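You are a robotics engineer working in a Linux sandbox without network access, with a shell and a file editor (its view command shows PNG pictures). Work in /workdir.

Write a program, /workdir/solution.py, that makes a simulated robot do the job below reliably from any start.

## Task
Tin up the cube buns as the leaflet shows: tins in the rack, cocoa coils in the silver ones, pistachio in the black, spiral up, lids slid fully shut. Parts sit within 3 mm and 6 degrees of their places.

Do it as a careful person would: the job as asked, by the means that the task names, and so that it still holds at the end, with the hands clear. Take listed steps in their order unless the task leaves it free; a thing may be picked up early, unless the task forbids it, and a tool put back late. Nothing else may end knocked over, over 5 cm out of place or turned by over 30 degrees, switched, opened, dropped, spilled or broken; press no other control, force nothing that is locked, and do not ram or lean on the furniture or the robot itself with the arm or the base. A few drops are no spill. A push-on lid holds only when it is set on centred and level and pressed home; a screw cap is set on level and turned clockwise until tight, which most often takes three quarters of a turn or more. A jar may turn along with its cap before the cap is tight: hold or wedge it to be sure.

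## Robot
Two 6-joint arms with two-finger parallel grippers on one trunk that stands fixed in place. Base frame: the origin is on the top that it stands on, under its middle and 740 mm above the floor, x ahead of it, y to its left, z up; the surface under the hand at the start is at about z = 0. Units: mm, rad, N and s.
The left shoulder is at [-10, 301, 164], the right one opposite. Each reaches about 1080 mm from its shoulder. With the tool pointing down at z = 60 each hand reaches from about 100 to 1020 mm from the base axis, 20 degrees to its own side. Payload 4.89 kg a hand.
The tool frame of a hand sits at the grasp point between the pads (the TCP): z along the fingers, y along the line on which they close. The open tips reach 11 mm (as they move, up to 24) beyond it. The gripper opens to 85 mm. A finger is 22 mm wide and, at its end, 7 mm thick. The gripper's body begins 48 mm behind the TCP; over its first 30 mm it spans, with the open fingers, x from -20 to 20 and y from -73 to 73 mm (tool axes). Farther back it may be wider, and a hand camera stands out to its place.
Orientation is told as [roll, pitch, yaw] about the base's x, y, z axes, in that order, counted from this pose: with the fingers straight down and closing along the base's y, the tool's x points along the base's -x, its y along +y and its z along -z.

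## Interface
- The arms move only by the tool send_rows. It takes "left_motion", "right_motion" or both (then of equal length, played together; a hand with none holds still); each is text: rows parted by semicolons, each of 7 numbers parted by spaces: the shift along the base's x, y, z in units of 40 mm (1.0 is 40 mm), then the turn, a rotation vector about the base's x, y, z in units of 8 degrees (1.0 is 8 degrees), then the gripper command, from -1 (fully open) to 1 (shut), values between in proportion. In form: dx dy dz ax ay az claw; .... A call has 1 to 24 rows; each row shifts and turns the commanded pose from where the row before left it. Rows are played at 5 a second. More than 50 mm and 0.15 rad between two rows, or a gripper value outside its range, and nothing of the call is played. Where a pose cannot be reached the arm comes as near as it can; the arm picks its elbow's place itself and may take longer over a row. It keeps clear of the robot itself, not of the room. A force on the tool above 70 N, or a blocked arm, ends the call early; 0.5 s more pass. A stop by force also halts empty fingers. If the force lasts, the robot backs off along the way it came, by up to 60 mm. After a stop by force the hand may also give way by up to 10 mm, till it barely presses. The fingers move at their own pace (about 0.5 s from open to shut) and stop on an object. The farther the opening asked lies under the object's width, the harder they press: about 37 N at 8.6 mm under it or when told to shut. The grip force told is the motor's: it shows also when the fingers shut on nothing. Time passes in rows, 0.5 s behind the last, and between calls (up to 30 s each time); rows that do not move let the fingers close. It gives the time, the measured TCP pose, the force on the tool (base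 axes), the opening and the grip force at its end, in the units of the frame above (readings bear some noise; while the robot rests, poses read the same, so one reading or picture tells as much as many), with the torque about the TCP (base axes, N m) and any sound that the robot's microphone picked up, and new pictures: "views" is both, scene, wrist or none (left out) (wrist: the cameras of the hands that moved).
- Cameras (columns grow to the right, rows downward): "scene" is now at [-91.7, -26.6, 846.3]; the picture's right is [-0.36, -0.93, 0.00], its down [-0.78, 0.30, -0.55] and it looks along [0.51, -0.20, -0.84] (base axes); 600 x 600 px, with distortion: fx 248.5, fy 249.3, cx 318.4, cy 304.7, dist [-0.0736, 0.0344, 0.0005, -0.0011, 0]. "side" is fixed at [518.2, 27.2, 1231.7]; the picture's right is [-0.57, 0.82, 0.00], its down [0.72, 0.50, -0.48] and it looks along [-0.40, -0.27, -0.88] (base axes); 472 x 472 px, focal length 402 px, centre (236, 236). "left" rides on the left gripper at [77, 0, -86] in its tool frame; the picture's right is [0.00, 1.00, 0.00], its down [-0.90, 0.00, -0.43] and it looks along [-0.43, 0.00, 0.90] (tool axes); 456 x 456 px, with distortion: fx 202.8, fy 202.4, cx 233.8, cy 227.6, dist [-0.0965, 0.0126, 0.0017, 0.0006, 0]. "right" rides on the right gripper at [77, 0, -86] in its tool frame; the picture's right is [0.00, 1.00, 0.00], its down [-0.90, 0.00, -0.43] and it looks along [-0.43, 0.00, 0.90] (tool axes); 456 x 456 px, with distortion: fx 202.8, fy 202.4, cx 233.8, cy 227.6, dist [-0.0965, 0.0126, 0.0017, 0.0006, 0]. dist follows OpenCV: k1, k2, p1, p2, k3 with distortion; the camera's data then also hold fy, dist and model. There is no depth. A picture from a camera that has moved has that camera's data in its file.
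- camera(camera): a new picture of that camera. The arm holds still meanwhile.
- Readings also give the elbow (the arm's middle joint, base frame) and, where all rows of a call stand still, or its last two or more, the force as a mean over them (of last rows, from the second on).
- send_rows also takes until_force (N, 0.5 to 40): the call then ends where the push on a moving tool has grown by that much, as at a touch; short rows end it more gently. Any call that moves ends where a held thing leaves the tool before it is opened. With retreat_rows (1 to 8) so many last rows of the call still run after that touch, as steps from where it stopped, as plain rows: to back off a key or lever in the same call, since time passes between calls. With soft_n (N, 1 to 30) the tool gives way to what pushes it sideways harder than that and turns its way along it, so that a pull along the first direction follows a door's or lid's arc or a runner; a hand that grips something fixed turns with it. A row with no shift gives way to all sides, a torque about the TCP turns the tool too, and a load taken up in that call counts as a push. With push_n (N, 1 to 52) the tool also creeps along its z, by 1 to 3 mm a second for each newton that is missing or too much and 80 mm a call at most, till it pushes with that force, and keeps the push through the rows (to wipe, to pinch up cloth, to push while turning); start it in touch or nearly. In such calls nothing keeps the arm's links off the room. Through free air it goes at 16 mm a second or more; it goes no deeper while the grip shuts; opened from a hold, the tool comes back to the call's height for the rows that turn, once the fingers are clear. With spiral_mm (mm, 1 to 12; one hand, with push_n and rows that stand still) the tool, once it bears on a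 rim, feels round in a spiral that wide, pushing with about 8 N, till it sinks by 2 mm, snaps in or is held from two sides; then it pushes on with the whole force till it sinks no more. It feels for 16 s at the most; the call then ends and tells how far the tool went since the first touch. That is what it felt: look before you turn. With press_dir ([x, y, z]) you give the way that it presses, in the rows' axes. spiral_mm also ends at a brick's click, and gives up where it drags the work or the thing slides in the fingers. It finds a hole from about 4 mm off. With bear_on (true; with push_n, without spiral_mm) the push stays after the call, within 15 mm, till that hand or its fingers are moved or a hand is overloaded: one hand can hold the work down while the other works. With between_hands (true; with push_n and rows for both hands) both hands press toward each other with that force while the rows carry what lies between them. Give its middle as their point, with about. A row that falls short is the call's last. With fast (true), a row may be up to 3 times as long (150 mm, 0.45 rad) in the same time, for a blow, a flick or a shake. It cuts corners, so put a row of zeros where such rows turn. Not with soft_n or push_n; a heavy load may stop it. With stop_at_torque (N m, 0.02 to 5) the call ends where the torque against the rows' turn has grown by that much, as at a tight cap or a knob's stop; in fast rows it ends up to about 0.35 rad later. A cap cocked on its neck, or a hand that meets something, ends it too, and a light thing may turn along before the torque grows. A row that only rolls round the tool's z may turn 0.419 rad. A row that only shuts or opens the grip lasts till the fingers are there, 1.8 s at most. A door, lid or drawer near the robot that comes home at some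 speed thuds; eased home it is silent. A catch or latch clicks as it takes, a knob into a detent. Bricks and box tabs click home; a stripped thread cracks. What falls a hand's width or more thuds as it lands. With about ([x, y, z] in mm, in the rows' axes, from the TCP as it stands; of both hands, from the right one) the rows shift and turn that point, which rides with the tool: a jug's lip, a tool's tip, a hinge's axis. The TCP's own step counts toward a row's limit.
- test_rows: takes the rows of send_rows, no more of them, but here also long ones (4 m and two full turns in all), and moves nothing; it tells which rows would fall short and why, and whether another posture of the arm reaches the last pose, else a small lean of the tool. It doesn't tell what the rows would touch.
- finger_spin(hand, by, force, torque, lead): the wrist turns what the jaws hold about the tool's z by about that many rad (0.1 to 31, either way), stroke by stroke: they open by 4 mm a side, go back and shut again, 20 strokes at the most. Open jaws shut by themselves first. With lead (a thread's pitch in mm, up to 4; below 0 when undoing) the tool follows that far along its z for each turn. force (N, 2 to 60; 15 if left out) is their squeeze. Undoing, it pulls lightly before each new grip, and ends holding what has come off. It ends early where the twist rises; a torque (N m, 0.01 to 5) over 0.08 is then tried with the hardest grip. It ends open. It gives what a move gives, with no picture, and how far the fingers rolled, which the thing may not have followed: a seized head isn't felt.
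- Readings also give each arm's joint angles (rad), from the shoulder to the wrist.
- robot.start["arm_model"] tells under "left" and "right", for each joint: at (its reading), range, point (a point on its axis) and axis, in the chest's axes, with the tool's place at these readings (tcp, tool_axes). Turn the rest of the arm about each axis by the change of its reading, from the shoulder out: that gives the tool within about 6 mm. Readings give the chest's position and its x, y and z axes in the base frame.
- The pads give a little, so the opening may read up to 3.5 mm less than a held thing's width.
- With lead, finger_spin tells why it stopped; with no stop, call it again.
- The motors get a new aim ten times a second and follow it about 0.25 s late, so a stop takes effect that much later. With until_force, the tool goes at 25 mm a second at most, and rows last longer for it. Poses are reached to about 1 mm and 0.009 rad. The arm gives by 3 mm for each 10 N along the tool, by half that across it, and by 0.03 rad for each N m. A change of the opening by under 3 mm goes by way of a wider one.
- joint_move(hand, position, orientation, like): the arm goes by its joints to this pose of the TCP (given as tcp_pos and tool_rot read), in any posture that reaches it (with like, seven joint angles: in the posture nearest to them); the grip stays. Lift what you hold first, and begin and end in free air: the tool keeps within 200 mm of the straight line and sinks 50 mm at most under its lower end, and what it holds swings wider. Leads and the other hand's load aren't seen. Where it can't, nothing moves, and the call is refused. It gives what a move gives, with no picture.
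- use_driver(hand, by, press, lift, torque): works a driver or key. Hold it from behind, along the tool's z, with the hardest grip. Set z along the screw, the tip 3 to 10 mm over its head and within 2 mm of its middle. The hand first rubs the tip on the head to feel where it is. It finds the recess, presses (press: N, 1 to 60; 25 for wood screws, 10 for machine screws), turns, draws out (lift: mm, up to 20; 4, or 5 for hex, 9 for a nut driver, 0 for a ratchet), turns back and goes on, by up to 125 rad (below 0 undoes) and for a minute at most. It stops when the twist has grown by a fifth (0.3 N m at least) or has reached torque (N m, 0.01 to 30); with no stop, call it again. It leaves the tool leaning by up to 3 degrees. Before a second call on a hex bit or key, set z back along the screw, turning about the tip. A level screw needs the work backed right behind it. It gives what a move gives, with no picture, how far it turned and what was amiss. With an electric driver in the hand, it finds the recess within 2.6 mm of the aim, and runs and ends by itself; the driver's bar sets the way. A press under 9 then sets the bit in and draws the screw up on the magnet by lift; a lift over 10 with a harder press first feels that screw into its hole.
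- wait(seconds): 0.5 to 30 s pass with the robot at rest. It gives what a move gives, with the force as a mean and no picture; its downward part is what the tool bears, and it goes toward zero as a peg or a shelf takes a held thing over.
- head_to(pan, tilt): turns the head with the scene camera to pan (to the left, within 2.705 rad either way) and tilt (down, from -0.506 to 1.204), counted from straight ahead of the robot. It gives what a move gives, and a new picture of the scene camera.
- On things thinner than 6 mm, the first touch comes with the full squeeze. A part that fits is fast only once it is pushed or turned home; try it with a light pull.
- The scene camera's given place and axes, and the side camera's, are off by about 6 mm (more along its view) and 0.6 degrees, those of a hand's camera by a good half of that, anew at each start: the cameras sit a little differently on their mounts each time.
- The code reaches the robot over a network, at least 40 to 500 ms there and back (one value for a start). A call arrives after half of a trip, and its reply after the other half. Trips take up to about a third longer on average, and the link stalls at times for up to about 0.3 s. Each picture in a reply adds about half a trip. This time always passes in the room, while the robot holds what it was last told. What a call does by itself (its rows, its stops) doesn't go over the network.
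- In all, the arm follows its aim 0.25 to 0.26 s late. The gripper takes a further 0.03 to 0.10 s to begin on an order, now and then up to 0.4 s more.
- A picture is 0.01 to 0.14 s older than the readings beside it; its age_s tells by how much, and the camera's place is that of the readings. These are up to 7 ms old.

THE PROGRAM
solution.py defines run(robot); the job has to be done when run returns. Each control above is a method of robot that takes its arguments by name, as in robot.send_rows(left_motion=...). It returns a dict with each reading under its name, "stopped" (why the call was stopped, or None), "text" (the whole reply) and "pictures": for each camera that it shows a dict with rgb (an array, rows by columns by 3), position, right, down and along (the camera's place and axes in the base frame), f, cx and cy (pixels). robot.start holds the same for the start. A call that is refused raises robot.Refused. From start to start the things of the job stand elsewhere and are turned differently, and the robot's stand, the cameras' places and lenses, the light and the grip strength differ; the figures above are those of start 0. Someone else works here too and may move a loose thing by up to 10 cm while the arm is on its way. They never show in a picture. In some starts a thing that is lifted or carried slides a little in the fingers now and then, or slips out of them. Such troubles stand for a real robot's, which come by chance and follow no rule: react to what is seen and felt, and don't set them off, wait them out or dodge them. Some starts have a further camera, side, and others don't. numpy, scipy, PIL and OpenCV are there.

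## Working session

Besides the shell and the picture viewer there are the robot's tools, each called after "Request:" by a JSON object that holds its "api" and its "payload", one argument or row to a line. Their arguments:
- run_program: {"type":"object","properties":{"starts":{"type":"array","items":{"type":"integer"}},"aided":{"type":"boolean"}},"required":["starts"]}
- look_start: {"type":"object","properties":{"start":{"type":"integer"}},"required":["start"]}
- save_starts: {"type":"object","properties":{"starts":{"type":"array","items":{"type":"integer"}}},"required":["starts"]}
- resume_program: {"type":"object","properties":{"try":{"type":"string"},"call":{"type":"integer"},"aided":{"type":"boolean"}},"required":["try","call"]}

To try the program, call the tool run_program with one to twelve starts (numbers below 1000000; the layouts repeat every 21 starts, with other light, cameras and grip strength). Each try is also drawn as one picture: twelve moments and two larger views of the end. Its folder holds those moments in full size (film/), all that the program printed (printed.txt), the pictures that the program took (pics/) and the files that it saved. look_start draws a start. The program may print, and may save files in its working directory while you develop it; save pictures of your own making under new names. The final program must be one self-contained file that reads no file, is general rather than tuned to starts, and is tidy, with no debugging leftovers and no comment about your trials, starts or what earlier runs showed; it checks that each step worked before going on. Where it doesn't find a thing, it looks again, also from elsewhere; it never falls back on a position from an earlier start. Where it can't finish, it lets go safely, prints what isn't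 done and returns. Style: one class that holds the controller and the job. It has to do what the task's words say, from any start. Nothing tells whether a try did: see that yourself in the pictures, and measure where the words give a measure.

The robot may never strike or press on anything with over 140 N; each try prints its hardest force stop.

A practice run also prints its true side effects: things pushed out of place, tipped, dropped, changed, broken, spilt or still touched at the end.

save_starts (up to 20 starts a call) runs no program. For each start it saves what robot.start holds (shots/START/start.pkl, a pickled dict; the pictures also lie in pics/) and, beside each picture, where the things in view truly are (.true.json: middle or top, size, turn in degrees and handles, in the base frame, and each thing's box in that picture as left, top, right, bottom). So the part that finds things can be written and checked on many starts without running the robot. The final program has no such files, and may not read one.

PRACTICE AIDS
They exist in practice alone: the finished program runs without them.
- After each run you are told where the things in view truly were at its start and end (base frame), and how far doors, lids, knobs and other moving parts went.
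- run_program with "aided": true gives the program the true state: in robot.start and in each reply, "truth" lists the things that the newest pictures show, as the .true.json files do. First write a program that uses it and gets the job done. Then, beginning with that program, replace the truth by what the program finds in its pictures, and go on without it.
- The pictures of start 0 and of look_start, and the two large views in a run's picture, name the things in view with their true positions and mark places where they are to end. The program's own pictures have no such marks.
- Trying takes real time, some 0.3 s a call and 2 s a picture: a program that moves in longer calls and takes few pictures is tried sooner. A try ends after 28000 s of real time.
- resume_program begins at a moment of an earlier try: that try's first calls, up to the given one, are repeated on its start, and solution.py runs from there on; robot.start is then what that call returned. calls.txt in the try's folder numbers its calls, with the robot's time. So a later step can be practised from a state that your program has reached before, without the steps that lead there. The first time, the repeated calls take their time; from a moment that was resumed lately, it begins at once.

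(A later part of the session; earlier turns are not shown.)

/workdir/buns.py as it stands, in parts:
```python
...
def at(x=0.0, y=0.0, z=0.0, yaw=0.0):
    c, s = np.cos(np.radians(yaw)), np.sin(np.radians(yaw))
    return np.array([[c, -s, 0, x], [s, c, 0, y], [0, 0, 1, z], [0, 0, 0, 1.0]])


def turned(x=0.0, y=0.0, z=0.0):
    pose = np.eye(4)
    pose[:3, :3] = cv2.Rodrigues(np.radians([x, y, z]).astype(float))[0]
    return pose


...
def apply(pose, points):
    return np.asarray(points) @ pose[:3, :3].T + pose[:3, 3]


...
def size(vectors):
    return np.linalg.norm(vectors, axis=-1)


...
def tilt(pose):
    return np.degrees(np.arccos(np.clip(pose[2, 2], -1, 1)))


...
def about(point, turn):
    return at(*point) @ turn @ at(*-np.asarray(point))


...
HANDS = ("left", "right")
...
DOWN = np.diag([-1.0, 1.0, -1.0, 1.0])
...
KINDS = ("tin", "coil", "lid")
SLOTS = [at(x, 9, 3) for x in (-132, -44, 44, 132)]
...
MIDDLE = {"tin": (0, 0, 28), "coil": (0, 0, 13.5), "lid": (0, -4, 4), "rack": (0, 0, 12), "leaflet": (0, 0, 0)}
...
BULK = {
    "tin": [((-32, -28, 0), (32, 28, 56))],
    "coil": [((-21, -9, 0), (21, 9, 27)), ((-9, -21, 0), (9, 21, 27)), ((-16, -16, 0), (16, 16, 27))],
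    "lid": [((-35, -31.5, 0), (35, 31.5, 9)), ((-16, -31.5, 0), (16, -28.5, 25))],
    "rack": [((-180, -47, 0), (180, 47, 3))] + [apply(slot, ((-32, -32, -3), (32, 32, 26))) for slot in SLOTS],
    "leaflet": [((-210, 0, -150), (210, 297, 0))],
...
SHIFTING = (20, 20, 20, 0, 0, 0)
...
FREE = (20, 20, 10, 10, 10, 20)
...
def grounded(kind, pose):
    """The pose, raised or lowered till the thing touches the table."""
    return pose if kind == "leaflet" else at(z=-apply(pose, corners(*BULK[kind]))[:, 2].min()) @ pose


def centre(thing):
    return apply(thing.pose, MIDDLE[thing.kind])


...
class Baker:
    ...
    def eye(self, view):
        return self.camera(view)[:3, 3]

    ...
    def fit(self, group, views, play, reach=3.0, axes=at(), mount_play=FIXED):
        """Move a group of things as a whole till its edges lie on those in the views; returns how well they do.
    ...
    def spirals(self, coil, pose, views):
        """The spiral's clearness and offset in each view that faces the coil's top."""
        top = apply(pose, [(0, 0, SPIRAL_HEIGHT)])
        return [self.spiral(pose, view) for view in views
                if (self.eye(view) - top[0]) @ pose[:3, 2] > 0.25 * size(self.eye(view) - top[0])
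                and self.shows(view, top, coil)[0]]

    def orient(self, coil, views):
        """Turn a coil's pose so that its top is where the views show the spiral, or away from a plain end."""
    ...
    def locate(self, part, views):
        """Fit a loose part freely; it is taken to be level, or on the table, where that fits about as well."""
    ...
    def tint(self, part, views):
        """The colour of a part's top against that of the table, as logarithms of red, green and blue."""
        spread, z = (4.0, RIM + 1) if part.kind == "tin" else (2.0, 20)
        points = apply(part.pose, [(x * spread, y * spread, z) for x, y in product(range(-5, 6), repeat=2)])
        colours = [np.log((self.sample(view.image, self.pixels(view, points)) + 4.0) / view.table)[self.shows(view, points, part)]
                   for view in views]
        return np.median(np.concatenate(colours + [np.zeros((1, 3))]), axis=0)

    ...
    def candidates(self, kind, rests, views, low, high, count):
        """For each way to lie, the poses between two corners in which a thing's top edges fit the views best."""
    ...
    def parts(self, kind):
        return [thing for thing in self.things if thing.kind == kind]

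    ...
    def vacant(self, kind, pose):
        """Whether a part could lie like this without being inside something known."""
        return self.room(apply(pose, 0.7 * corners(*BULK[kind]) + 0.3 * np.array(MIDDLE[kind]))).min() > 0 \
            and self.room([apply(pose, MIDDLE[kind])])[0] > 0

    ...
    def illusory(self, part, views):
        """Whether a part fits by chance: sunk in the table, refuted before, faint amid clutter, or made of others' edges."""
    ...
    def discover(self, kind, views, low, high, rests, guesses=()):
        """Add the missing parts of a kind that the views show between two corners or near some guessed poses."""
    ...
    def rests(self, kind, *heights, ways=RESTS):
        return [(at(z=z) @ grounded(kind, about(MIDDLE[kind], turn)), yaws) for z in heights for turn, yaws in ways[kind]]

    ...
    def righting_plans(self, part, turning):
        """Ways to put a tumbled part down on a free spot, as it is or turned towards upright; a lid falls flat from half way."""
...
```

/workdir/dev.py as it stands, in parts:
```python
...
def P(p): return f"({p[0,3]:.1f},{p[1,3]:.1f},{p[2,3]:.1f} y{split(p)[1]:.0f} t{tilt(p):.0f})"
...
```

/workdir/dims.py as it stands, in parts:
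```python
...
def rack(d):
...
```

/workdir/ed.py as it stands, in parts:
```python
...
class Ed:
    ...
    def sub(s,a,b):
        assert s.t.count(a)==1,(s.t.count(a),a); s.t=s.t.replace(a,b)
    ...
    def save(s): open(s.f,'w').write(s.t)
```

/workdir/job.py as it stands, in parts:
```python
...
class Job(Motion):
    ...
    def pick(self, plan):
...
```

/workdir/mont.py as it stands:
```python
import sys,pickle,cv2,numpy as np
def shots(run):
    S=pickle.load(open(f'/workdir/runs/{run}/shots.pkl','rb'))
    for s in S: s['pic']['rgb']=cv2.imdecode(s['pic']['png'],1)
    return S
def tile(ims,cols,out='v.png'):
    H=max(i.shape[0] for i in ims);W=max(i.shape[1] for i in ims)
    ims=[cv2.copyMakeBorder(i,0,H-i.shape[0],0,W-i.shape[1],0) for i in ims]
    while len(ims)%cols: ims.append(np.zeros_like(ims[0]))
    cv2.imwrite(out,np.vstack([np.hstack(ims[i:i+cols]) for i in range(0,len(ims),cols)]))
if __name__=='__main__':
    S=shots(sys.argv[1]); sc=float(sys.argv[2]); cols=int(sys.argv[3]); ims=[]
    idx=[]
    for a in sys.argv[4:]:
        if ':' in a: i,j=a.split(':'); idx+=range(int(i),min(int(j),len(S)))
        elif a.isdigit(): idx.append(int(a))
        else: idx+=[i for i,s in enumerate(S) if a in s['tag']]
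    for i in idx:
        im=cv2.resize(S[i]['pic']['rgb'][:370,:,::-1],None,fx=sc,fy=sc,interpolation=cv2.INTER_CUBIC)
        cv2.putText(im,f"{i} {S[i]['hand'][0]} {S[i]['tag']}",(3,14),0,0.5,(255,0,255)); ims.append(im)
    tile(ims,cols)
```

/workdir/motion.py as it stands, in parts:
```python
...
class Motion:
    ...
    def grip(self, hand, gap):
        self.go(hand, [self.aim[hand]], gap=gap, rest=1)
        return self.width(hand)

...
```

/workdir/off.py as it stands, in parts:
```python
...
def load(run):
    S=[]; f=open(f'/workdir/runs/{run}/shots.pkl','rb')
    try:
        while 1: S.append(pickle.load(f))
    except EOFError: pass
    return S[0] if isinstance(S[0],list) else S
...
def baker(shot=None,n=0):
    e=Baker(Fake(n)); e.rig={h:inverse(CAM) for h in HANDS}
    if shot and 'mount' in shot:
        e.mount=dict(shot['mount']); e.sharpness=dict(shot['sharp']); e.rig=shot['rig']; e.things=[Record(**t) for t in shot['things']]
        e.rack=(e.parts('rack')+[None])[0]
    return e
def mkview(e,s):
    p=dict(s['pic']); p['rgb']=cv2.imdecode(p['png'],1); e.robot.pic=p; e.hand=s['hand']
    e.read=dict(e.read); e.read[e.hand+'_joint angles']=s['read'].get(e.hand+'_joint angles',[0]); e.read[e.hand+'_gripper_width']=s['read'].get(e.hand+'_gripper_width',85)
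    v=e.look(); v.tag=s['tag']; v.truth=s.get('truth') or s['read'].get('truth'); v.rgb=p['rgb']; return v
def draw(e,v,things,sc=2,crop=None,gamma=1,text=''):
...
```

View /workdir/v.png

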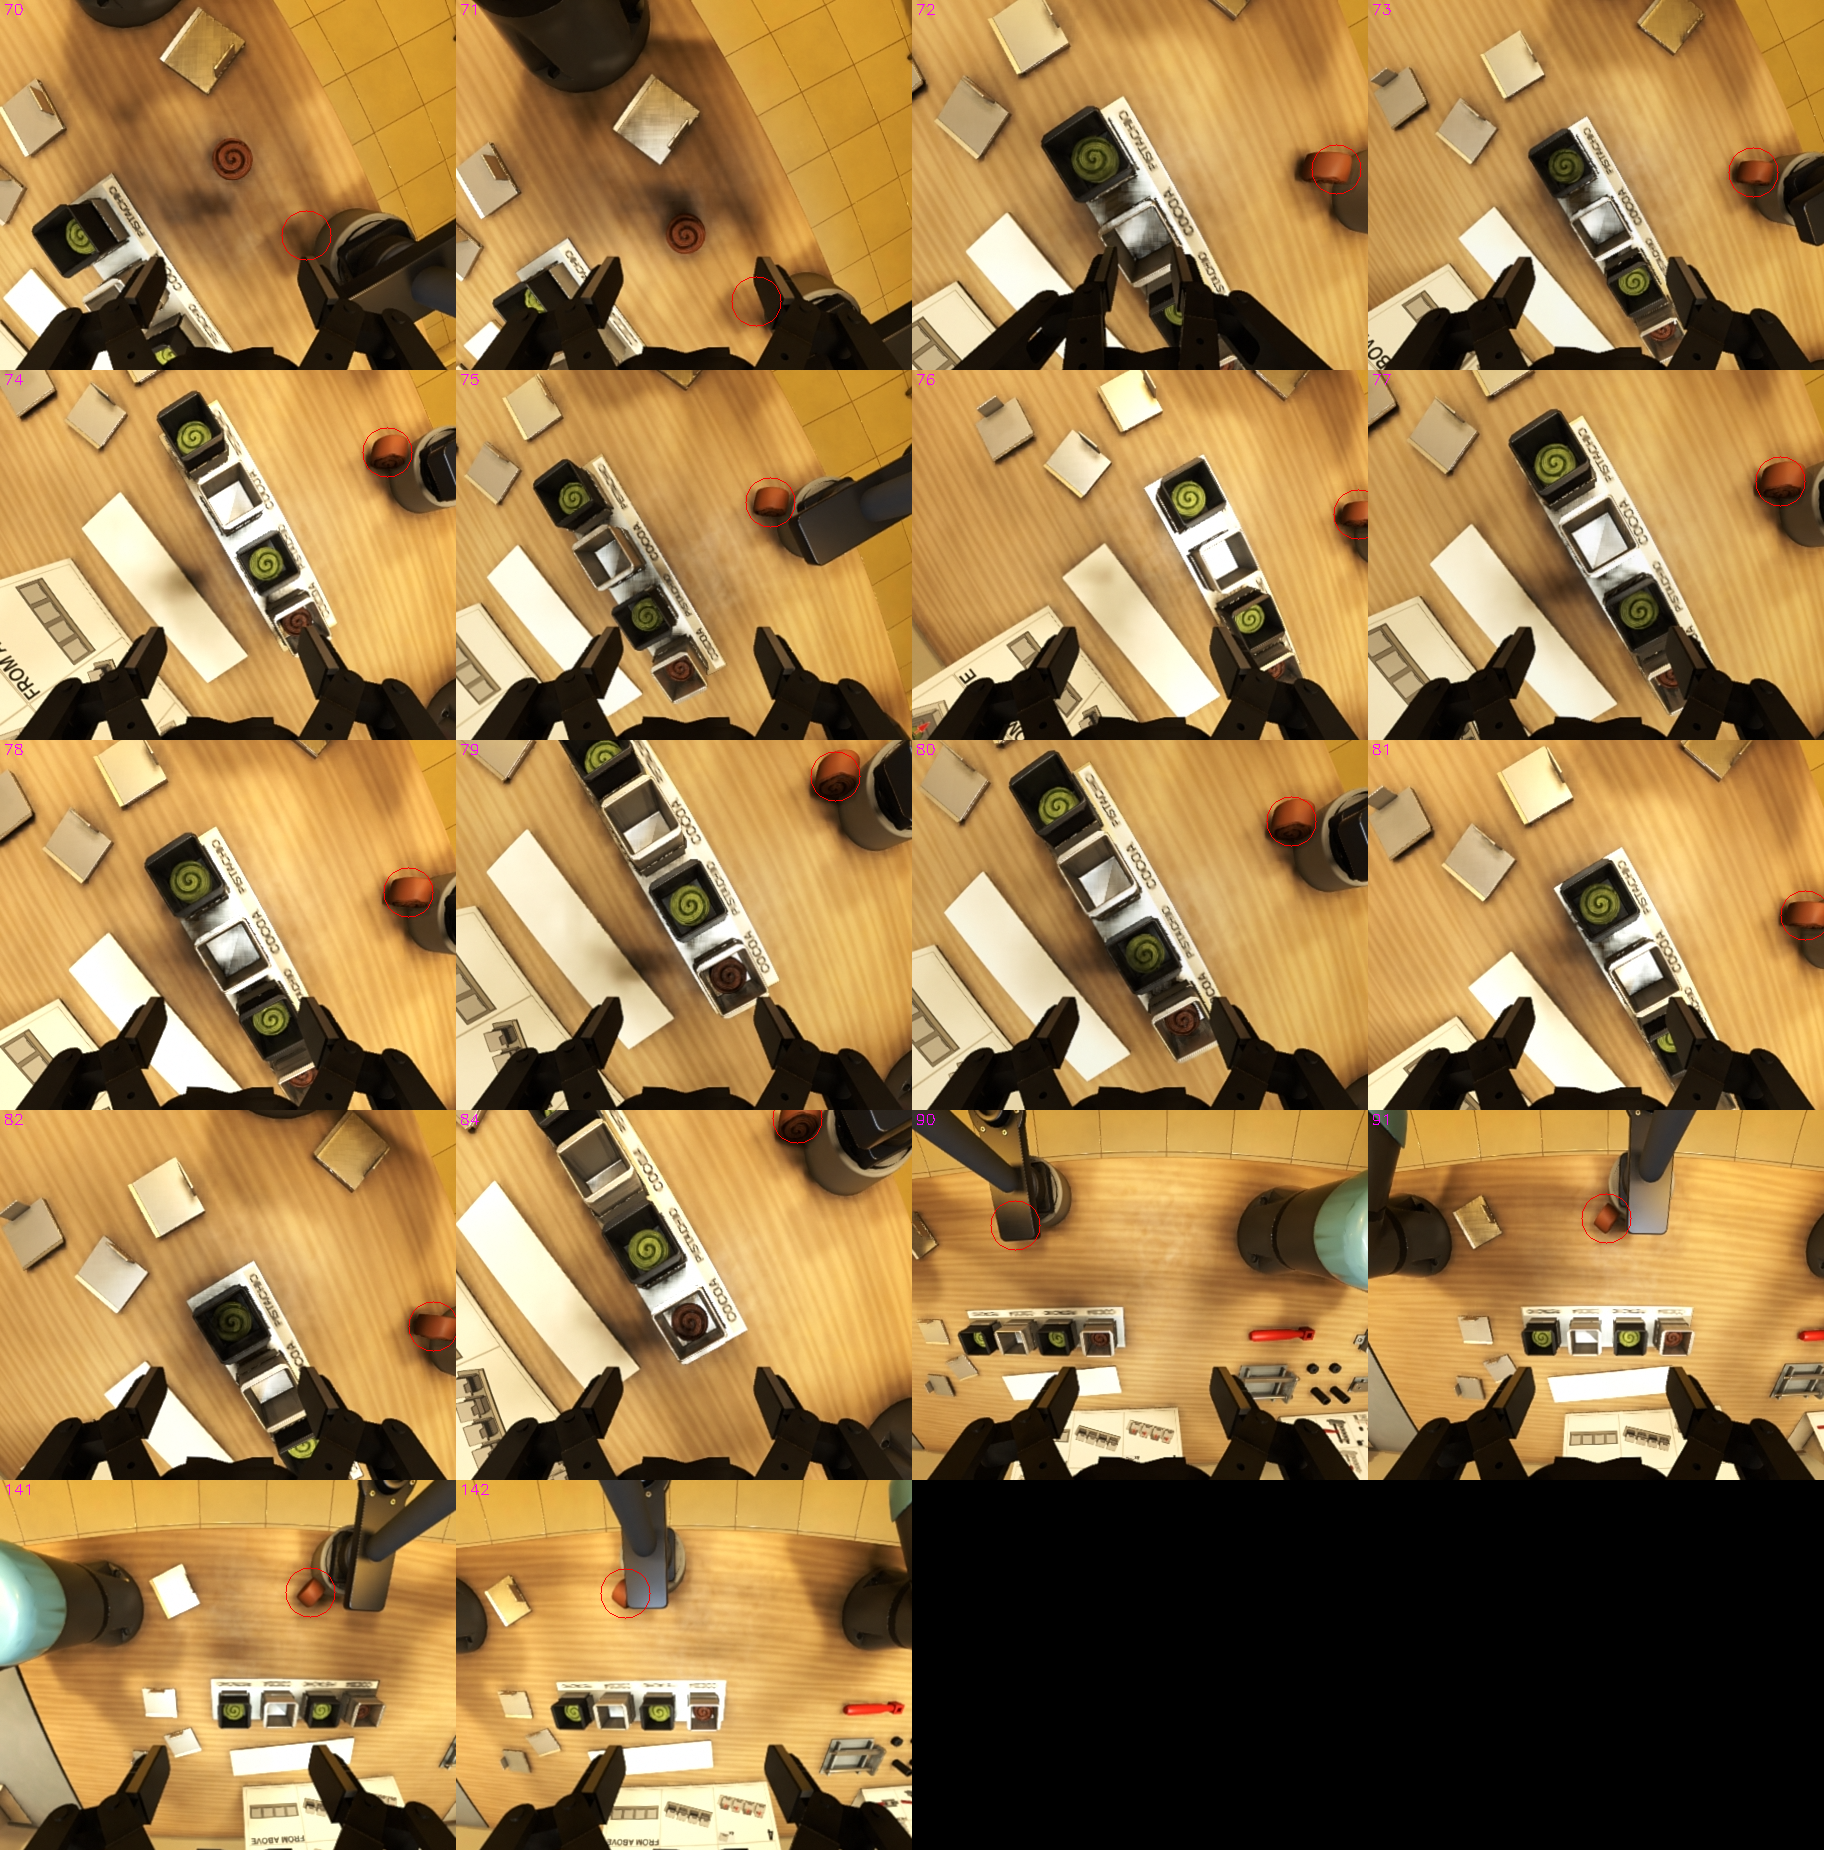

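```bash
cd /workdir && cat > t69.py <<'E'
from off import *
S=load('042_start194')
def trial(name):
    e=baker(S[77]); V=[mkview(e,S[i]) for i in range(73,77)]
    pt=np.array([260.9,-88.4])
    true=grounded('coil',at(47,-51,0,45)@at(z=13.5)@turned(x=90)@at(z=-13.5))
    print(name,'vacant',e.vacant('coil',true))
    e.discover('coil',V,pt-220,pt+220,e.rests('coil',2))
    print(' near',[(P(p.pose),centre(p),round(p.score,2)) for p in e.parts('coil') if p.slot is None])
    for rng in (range(85,92),range(136,143)):
        e=baker(S[77]); V=[mkview(e,S[i]) for i in rng]
        e.discover('coil',V,(-30,-850),(680,850),e.rests('coil',2))
        print(' survey',[(P(p.pose),centre(p),round(p.score,2)) for p in e.parts('coil') if p.slot is None])
trial('square')
foot=[((-a,-b,0),(a,b,55)) for a,b in ((49,14),(45,26),(37,37),(26,45),(14,49))]
buns.BULK['pole']=foot+buns.BULK['pole'][1:]
trial('round')
E
python t69.py; cat chaos.py; grep -n "" runs/042_start194/calls.txt | sed -n 1,5p; wc -l runs/042_start194/calls.txt
```

```text
square vacant False
 near []
 survey [('(107.9,-770.4,26.0 y-6 t85)', array([ 106.57, -783.77,   27.11]), np.float64(0.72))]
 survey []
round vacant True
 near []
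 survey [('(107.9,-770.4,26.0 y-6 t85)', array([ 106.57, -783.77,   27.11]), np.float64(0.72))]
 survey [('(54.9,-40.6,21.2 y143 t92)', array([ 46.84, -51.37,  20.81]), np.float64(0.83))]
"""Practice only: drops parts on purpose to exercise the recovery steps."""
from dev import *
class Chaos(Dev):
    MODE='tumble'; PROB=0.5; PER=2
    def __init__(s,robot):
        super().__init__(robot)
        s.rng=np.random.default_rng(int(abs(robot.start['left_tcp_pos'][0]*10+robot.start['right_tcp_pos'][1]*1000)+1e4*abs(robot.start['pictures']['left']['cx'])))
        s.left=dict(s.PER) if isinstance(s.PER,dict) else dict.fromkeys(KINDS,s.PER)
    def grasp(s,plan):
        super().grasp(plan)
        k=plan.part.kind
        if plan.slot is None or not s.left[k] or s.rng.random()>s.PROB or getattr(s,'pouring',0): return
        s.left[k]-=1; mode=s.rng.choice(s.MODE[k])
        if mode=='tumble':
            here=s.aim[s.hand]; up=at(z=25)@here; s.follow(up)
            for _ in range(10):
                a=s.rng.uniform(45,110)*s.rng.choice([-1,1]); ax=np.array([[0,1,0],[0,1,0],[1,0,0]][s.rng.integers(3)])
                g=up@turned(*a*ax)
                if np.isfinite(s.strain(s.hand,g,OPEN,[plan.part],10)) and 'fall short' not in s.robot.test_rows(**{s.hand+'_motion':';'.join(s.rows([g],4000,180))})['text']: break
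            else: return
            s.follow(g); s.follow(gap=OPEN,rest=2); s.follow(up); s.log('CHAOS tumble',k,round(a),ax)
        else:
            goal=at_height(s.aim_at(plan,y=20*(k=='lid')),s.high(plan))
            if mode=='near': goal=at(*s.rng.normal(0,14,2))@goal
            path=s.route(goal,s.high(plan)); n=len(path) if mode=='near' else int(s.rng.integers(max(1,len(path)-5),len(path)+1))
            s.follow(*path[:n]); s.follow(*path[n:n+1],gap=OPEN); s.log('CHAOS drop',k,mode,s.tool(s.hand)[:3,3])
        raise RuntimeError(LOST)
    def pouring_plans(s,slot): s.pouring=1; return super().pouring_plans(slot)
    def choose(s,kind): s.pouring=0; return super().choose(kind)
1:1 0.1 s test_rows
2:2 1.2 s send_rows
3:3 1.4 s test_rows
4:4 2.4 s send_rows
5:5 3.8 s send_rows
939 runs/042_start194/calls.txt
```

```bash
cd /workdir && cat > t70.py <<'E'
from off import *
S=load('042_start194')
foot=[((-a,-b,0),(a,b,55)) for a,b in ((49,14),(45,26),(37,37),(26,45),(14,49))]
buns.BULK['pole']=foot+buns.BULK['pole'][1:]
e=baker(S[77]); V=[mkview(e,S[i]) for i in range(73,77)]
pt=np.array([260.9,-88.4])
ims=[]
for R in (220,260):
  for pose in e.candidates('coil',e.rests('coil',2),V,pt-R,pt+R,6):
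    part=Record(kind='coil',pose=pose,slot=None,sort=None); c0=centre(part)
    sc=e.locate(part,V); part.score=sc; r,g,b=e.tint(part,V)
    print(R,c0,P(part.pose),centre(part),round(sc,2),round(g-r,2),e.illusory(part,V))
part=Record(kind='coil',pose=at(54.9,-40.6,21.2,143)@turned(x=90),slot=None,sort=None); print(centre(part))
part.pose=at(*np.array([47,-51,21])-centre(part))@part.pose
sc=e.locate(part,V); part.score=sc; r,g,b=e.tint(part,V); print(P(part.pose),centre(part),round(sc,2),round(g-r,2),e.illusory(part,V))
tile([draw(e,v,[part],4,50) for v in V],4)
E
python t70.py
```

```text
220 [ 45.9 -50.9  15.5] (56.8,-50.0,37.2 y-170 t169) [ 54.34 -50.19  23.98] 0.5 -0.49 False
220 [368.4  81.6  15.5] (370.2,82.2,28.0 y152 t173) [371.78  81.83  14.59] 0.3 0.27 False
220 [403.4  86.6  15.5] (399.7,82.3,33.9 y174 t179) [399.98  82.33  20.41] 0.11 0.27 False
220 [ 390.9 -163.4   15.5] (398.7,-168.0,15.2 y80 t173) [ 397.69 -166.84    1.8 ] 0.16 0.25 True
220 [448.4  66.6  15.5] (450.3,67.0,39.0 y53 t176) [450.73  66.16  25.54] 0.39 0.03 False
220 [ 430.9 -160.9   15.5] (439.6,-164.5,11.3 y145 t179) [ 439.34 -164.39   -2.16] 0.23 0.24 True
220 [ 45.9 -50.9  23. ] (39.5,-65.1,22.8 y154 t97) [ 45.41 -53.07  21.27] 0.56 -0.49 False
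220 [273.4 -48.4  23. ] (269.1,-36.9,19.1 y0 t90) [269.22 -50.36  18.96] 0.65 0.27 True
220 [ 265.9 -135.9   23. ] (267.6,-121.2,17.6 y-0 t85) [ 267.52 -134.63   18.72] 0.53 0.1 True
220 [400.9  84.1  23. ] (389.5,82.4,20.9 y97 t87) [402.93  83.95  21.62] 0.17 0.27 False
220 [368.4  81.6  23. ] (371.0,69.0,19.5 y-1 t98) [371.01  82.42  17.75] 0.33 0.27 False
220 [ 390.9 -155.9   23. ] (397.3,-147.5,15.3 y9 t88) [ 399.33 -160.81   15.7 ] 0.23 0.25 False
260 [ 45.9 -50.9  15.5] (56.8,-50.0,37.2 y-170 t169) [ 54.34 -50.19  23.98] 0.5 -0.49 False
260 [368.4  81.6  15.5] (370.2,82.2,28.0 y152 t173) [371.78  81.83  14.59] 0.3 0.27 False
260 [403.4  86.6  15.5] (399.7,82.3,33.9 y174 t179) [399.98  82.33  20.41] 0.11 0.27 False
260 [ 390.9 -163.4   15.5] (398.7,-168.0,15.2 y80 t173) [ 397.69 -166.84    1.8 ] 0.16 0.25 True
260 [448.4  66.6  15.5] (450.3,67.0,39.0 y53 t176) [450.73  66.16  25.54] 0.39 0.03 False
260 [ 430.9 -160.9   15.5] (439.6,-164.5,11.3 y145 t179) [ 439.34 -164.39   -2.16] 0.23 0.24 True
260 [ 45.9 -50.9  23. ] (39.5,-65.1,22.8 y154 t97) [ 45.41 -53.07  21.27] 0.56 -0.49 False
260 [273.4 -48.4  23. ] (269.1,-36.9,19.1 y0 t90) [269.22 -50.36  18.96] 0.65 0.27 True
260 [ 265.9 -135.9   23. ] (267.6,-121.2,17.6 y-0 t85) [ 267.52 -134.63   18.72] 0.53 0.1 True
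260 [400.9  84.1  23. ] (389.5,82.4,20.9 y97 t87) [402.93  83.95  21.62] 0.17 0.27 False
260 [368.4  81.6  23. ] (371.0,69.0,19.5 y-1 t98) [371.01  82.42  17.75] 0.33 0.27 False
260 [ 390.9 -155.9   23. ] (397.3,-147.5,15.3 y9 t88) [ 399.33 -160.81   15.7 ] 0.23 0.25 False
[ 63.02 -29.82  21.2 ]
(39.5,-65.1,22.8 y154 t97) [ 45.42 -53.08  21.23] 0.56 -0.49 False
```

View /workdir/v.png

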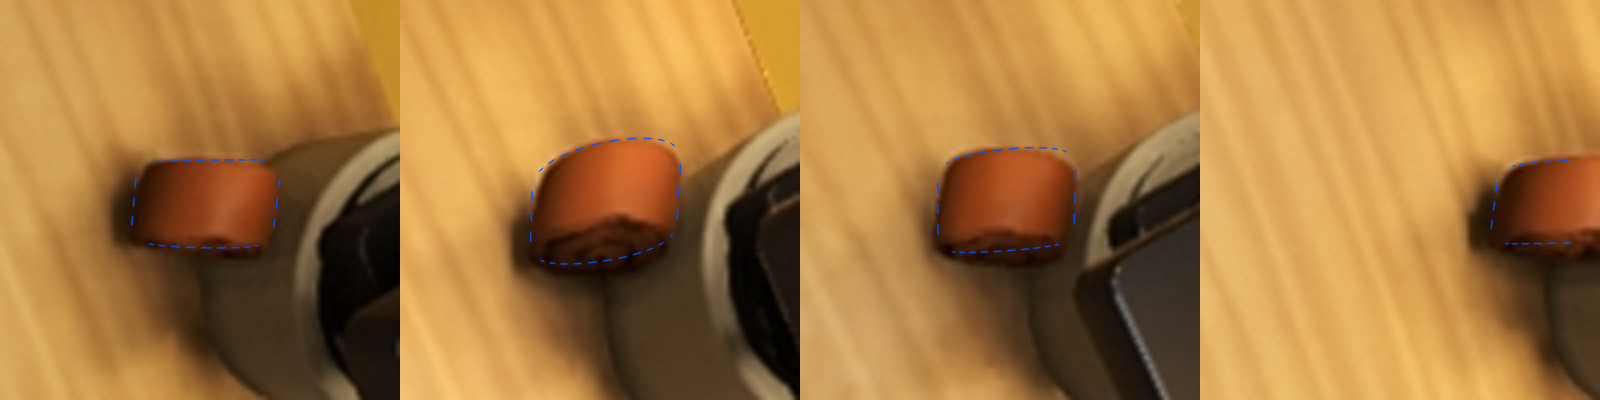

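```bash
cd /workdir && cat > t71.py <<'E'
from off import *
S=load('042_start194')
foot=[((-a,-b,0),(a,b,55)) for a,b in ((49,14),(45,26),(37,37),(26,45),(14,49))]
buns.BULK['pole']=foot+buns.BULK['pole'][1:]
e=baker(S[77]); V=[mkview(e,S[i]) for i in range(73,77)]
part=Record(kind='coil',pose=at(54.9,-40.6,21.2,143)@turned(x=90),slot=None,sort=0)
part.pose=at(*np.array([47,-51,21])-centre(part))@part.pose
print(e.fit([part],V,FREE,4),P(part.pose))
for p in (part.pose,part.pose@about(MIDDLE['coil'],turned(x=180))):
    top=apply(p,(0,0,26.4))
    print(e.spirals(part,p,V),[round((e.eye(v)-top)@p[:3,2]/size(e.eye(v)-top),2) for v in V])
e.orient(part,V); print(P(part.pose)); print(e.fit([part],V,FREE,2),P(part.pose))
e.things.append(part)
e.spots=[np.array(p,float) for p in ((154,-88),(78,-164),(136,122),(400,-100),(380,150))]
e.hand='right'
for ang in range(-100,101,20):
  for rel in (0,45,90):
    d=69.4 if rel==0 else 72 if rel==45 else 62
    part.pose=at(yaw=ang)@at(d,0,21.2,rel)@turned(x=90)@at(z=-13.5)
    out=[]
    for turning in (True,False):
        pl=sorted(e.righting_plans(part,turning),key=lambda p:p.cost)
        out.append([(p.hand,round(p.cost),p.grip.width,round(tilt(p.pick@DOWN))) for p in pl[:1]])
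    print(ang,rel,e.vacant('coil',part.pose),out)
E
python t71.py
```

```text
0.9630069785475226 (38.8,-61.5,21.3 y142 t89)
[(np.float64(0.6145979090817438), array([ 2.7 , -1.76])), (np.float64(0.3640861306865069), array([-2.83,  6.63])), (np.float64(0.25280640525957737), array([-6.5 ,  5.87]))] [np.float64(0.13), np.float64(0.45), np.float64(0.27), np.float64(0.25)]
[] [np.float64(-0.21), np.float64(-0.5), np.float64(-0.35), np.float64(-0.31)]
(41.3,-62.9,23.1 y154 t97)
0.9621443326607563 (38.9,-61.5,21.4 y141 t89)
-100 0 False [[], [('right', 178, 27, 15)]]
-100 45 False [[], [('left', 279, 27, 38)]]
-100 90 False [[('right', 89, 42, 23)], [('right', 121, 42, 15)]]
-80 0 False [[], [('right', 180, 27, 15)]]
-80 45 False [[], [('left', 289, 27, 38)]]
-80 90 False [[('left', 92, 42, 38)], [('right', 122, 42, 15)]]
-60 0 False [[], [('right', 180, 27, 15)]]
-60 45 False [[], [('right', 253, 27, 45)]]
-60 90 False [[('right', 98, 42, 15)], [('right', 129, 42, 15)]]
-40 0 False [[], [('right', 180, 27, 15)]]
-40 45 False [[], [('right', 248, 27, 38)]]
-40 90 False [[('right', 74, 42, 38)], [('right', 126, 42, 15)]]
-20 0 False [[], [('right', 181, 27, 15)]]
-20 45 False [[], [('right', 250, 27, 45)]]
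-20 90 False [[('right', 69, 42, 38)], [('right', 129, 42, 15)]]
0 0 False [[], [('right', 182, 27, 15)]]
0 45 False [[], [('right', 249, 27, 22)]]
0 90 False [[('right', 74, 42, 38)], [('right', 132, 42, 15)]]
20 0 False [[], [('right', 194, 27, 30)]]
20 45 False [[], [('right', 244, 27, 45)]]
20 90 False [[('right', 69, 42, 38)], [('right', 139, 42, 23)]]
40 0 False [[], [('right', 193, 27, 30)]]
40 45 False [[], [('right', 237, 27, 38)]]
40 90 False [[('right', 67, 42, 38)], [('right', 141, 42, 38)]]
60 0 False [[], [('right', 199, 27, 38)]]
60 45 False [[], [('right', 254, 27, 45)]]
60 90 False [[('right', 73, 42, 38)], [('right', 147, 42, 38)]]
80 0 False [[], [('right', 199, 27, 38)]]
80 45 False [[], [('right', 254, 27, 38)]]
80 90 False [[('right', 67, 42, 38)], [('right', 141, 42, 38)]]
100 0 False [[], [('right', 200, 27, 38)]]
100 45 False [[], [('right', 264, 27, 45)]]
100 90 False [[('right', 74, 42, 45)], [('left', 145, 42, 15)]]
```

```bash
cd /workdir && cat ed.py | head -30 && python - <<'E'
from ed import Ed
e=Ed()
e.sub('''# The robot
HANDS''','''def drum(radius, height):
    """Boxes that fill an upright cylinder."""
    return [((-x, -y, 0), (x, y, height)) for x, y in (radius * at(yaw=yaw)[:2, 0] for yaw in range(15, 90, 15))]


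# The robot
HANDS''')
e.sub('''    "pole": [((-50, -48, 0), (48, 48, 55)), ((-110, -27, 92), (73, 27, 112)), ((-60, -25, 0), (15, 25, 500))],
    "base": [((-72, -45, 0), (72, 45, 60)), ((-45, -72, 0), (45, 72, 60)), ((-56, -56, 0), (56, 56, 230))],
''','''    "pole": drum(52, 55) + [((-110, -27, 92), (73, 27, 112)), ((-60, -25, 0), (15, 25, 500))],
    "base": drum(79, 60) + [((-56, -56, 0), (56, 56, 230))],
''')
e.sub('''        options = [] if nearly_level and part.kind == "coil" else [(part.pose, SHIFTING, 0)]
''','''        options = [(part.pose, SHIFTING, 0)]
        if part.kind == "coil":
            options = [] if nearly_level else options + [(part.pose, FREE, -0.15)]
''')
e.save()
E
sed -i '/^foot=/d; /^buns.BULK/d' t69.py && python t69.py | tail -4; cat t67.py; cat solution.py
```

```text
import re
class Ed:
    def __init__(s,f='/workdir/buns.py'): s.f=f; s.t=open(f).read()
    def sub(s,a,b):
        assert s.t.count(a)==1,(s.t.count(a),a); s.t=s.t.replace(a,b)
    def meth(s,name,new):
        m=re.search(r'^    def '+name+r'\(.*?(?=^    def |^    # ---|^\ndef )',s.t,re.S|re.M); assert m,name
        s.t=s.t[:m.start()]+(new.strip('\n')+'\n'+('\n' if not s.t[m.end():].startswith('\ndef') else '\n') if new.strip() else '')+s.t[m.end():]
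    def save(s): open(s.f,'w').write(s.t)
round vacant True
 near [('(38.9,-61.5,21.4 y141 t89)', array([ 47.18, -50.92,  21.6 ]), np.float64(0.96))]
 survey [('(107.9,-770.4,26.0 y-6 t85)', array([ 106.57, -783.77,   27.11]), np.float64(0.72))]
 survey [('(54.9,-40.6,21.2 y143 t92)', array([ 46.84, -51.37,  20.81]), np.float64(0.83))]
import sys,glob,pickle,numpy as np
from buns import *
np.set_printoptions(suppress=True,precision=1,linewidth=170)
C=[];Ld=[];TC=[];TL=[]
for run in sorted(sum((glob.glob(f'runs/{a}_*') for a in sys.argv[1:]),[])):
    try: f=open(run+'/shots.pkl','rb')
    except OSError: continue
    S=[]
    while 1:
        try: S.append(pickle.load(f))
        except Exception: break
    T=S[-1]['things']; rack=[t for t in T if t['kind']=='rack'][0]['pose']
    g=lambda k,i:next((t['pose'] for t in T if t['kind']==k and t['slot']==i),None)
    def true(name,p,z):
        for s in S[::-1]:
            for t in s['truth']:
                if name in t['name'] and size(np.subtract(t['centre'][:2],p[:2,3]))<6 and abs(t['centre'][2]-z)<2: return np.array(t['centre'][:2])
    for i in range(4):
        slot=rack@SLOTS[i]; tin,coil,lid=(g(k,i) for k in KINDS); t=(inverse(slot)@tin)[:2,3]; c=(coil-tin)[:2,3]@slot[:2,:2]
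        C.append((*c,c[0]+t[0],c[1]+1.2))
        if lid is not None: Ld.append((inverse(slot)@lid)[:2,3])
        r,tt,tc,tl=true('rack',rack,15),true('cube tin',slot,31),true('coil',slot,21),true('lid',slot,67)
        loc=lambda p:(p-r)@rack[:2,:2]-SLOTS[i][:2,3]
        if tl is not None: TL.append((*loc(tl),*loc(tt)))
C,Ld,TL=map(np.array,(C,Ld,TL))
def rep(n,A): print(n,len(A),'mean',A.mean(0),'sd',A.std(0),'largest',np.sort(size(A))[-8:])
rep('coil-tin (fit)',C[:,:2]); rep('coil-slot (fit)',C[:,2:]); rep('lid-slot (fit)',Ld); rep('lid-slot (true, rounded)',TL[:,:2]); rep('tin-slot (true, rounded)',TL[:,2:])
import sys; sys.path.insert(0,'/workdir')
from dev import run
```

```bash
cd /workdir && python - <<'E'
t=open('t67.py').read()
t=t.replace("        slot=rack@SLOTS[i]; tin,coil,lid=(g(k,i) for k in KINDS); t=","        slot=rack@SLOTS[i]; tin,coil,lid=(g(k,i) for k in KINDS)\n        if coil is None: continue\n        t=")
t=t.replace("if tl is not None:","if tl is not None and tt is not None and r is not None:")
open('t67.py','w').write(t)
E
python t67.py 042
```

```text
coil-tin (fit) 31 mean [-0.1 -0.6] sd [0.6 0.6] largest [1.3 1.3 1.3 1.4 1.5 1.6 1.6 1.7]
coil-slot (fit) 31 mean [-0.2  0.6] sd [0.9 0.6] largest [1.5 1.5 1.6 1.8 1.9 1.9 2.  2.7]
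lid-slot (fit) 23 mean [-0.2  1.6] sd [0.8 0.2] largest [1.9 1.9 1.9 2.  2.1 2.3 2.3 2.4]
lid-slot (true, rounded) 31 mean [-0.4  2. ] sd [0.9 0.7] largest [2.6 2.6 2.7 2.8 2.9 2.9 3.6 3.7]
tin-slot (true, rounded) 31 mean [-0.5  0.9] sd [0.6 0.7] largest [1.6 1.8 1.9 1.9 2.  2.  2.3 2.4]
```

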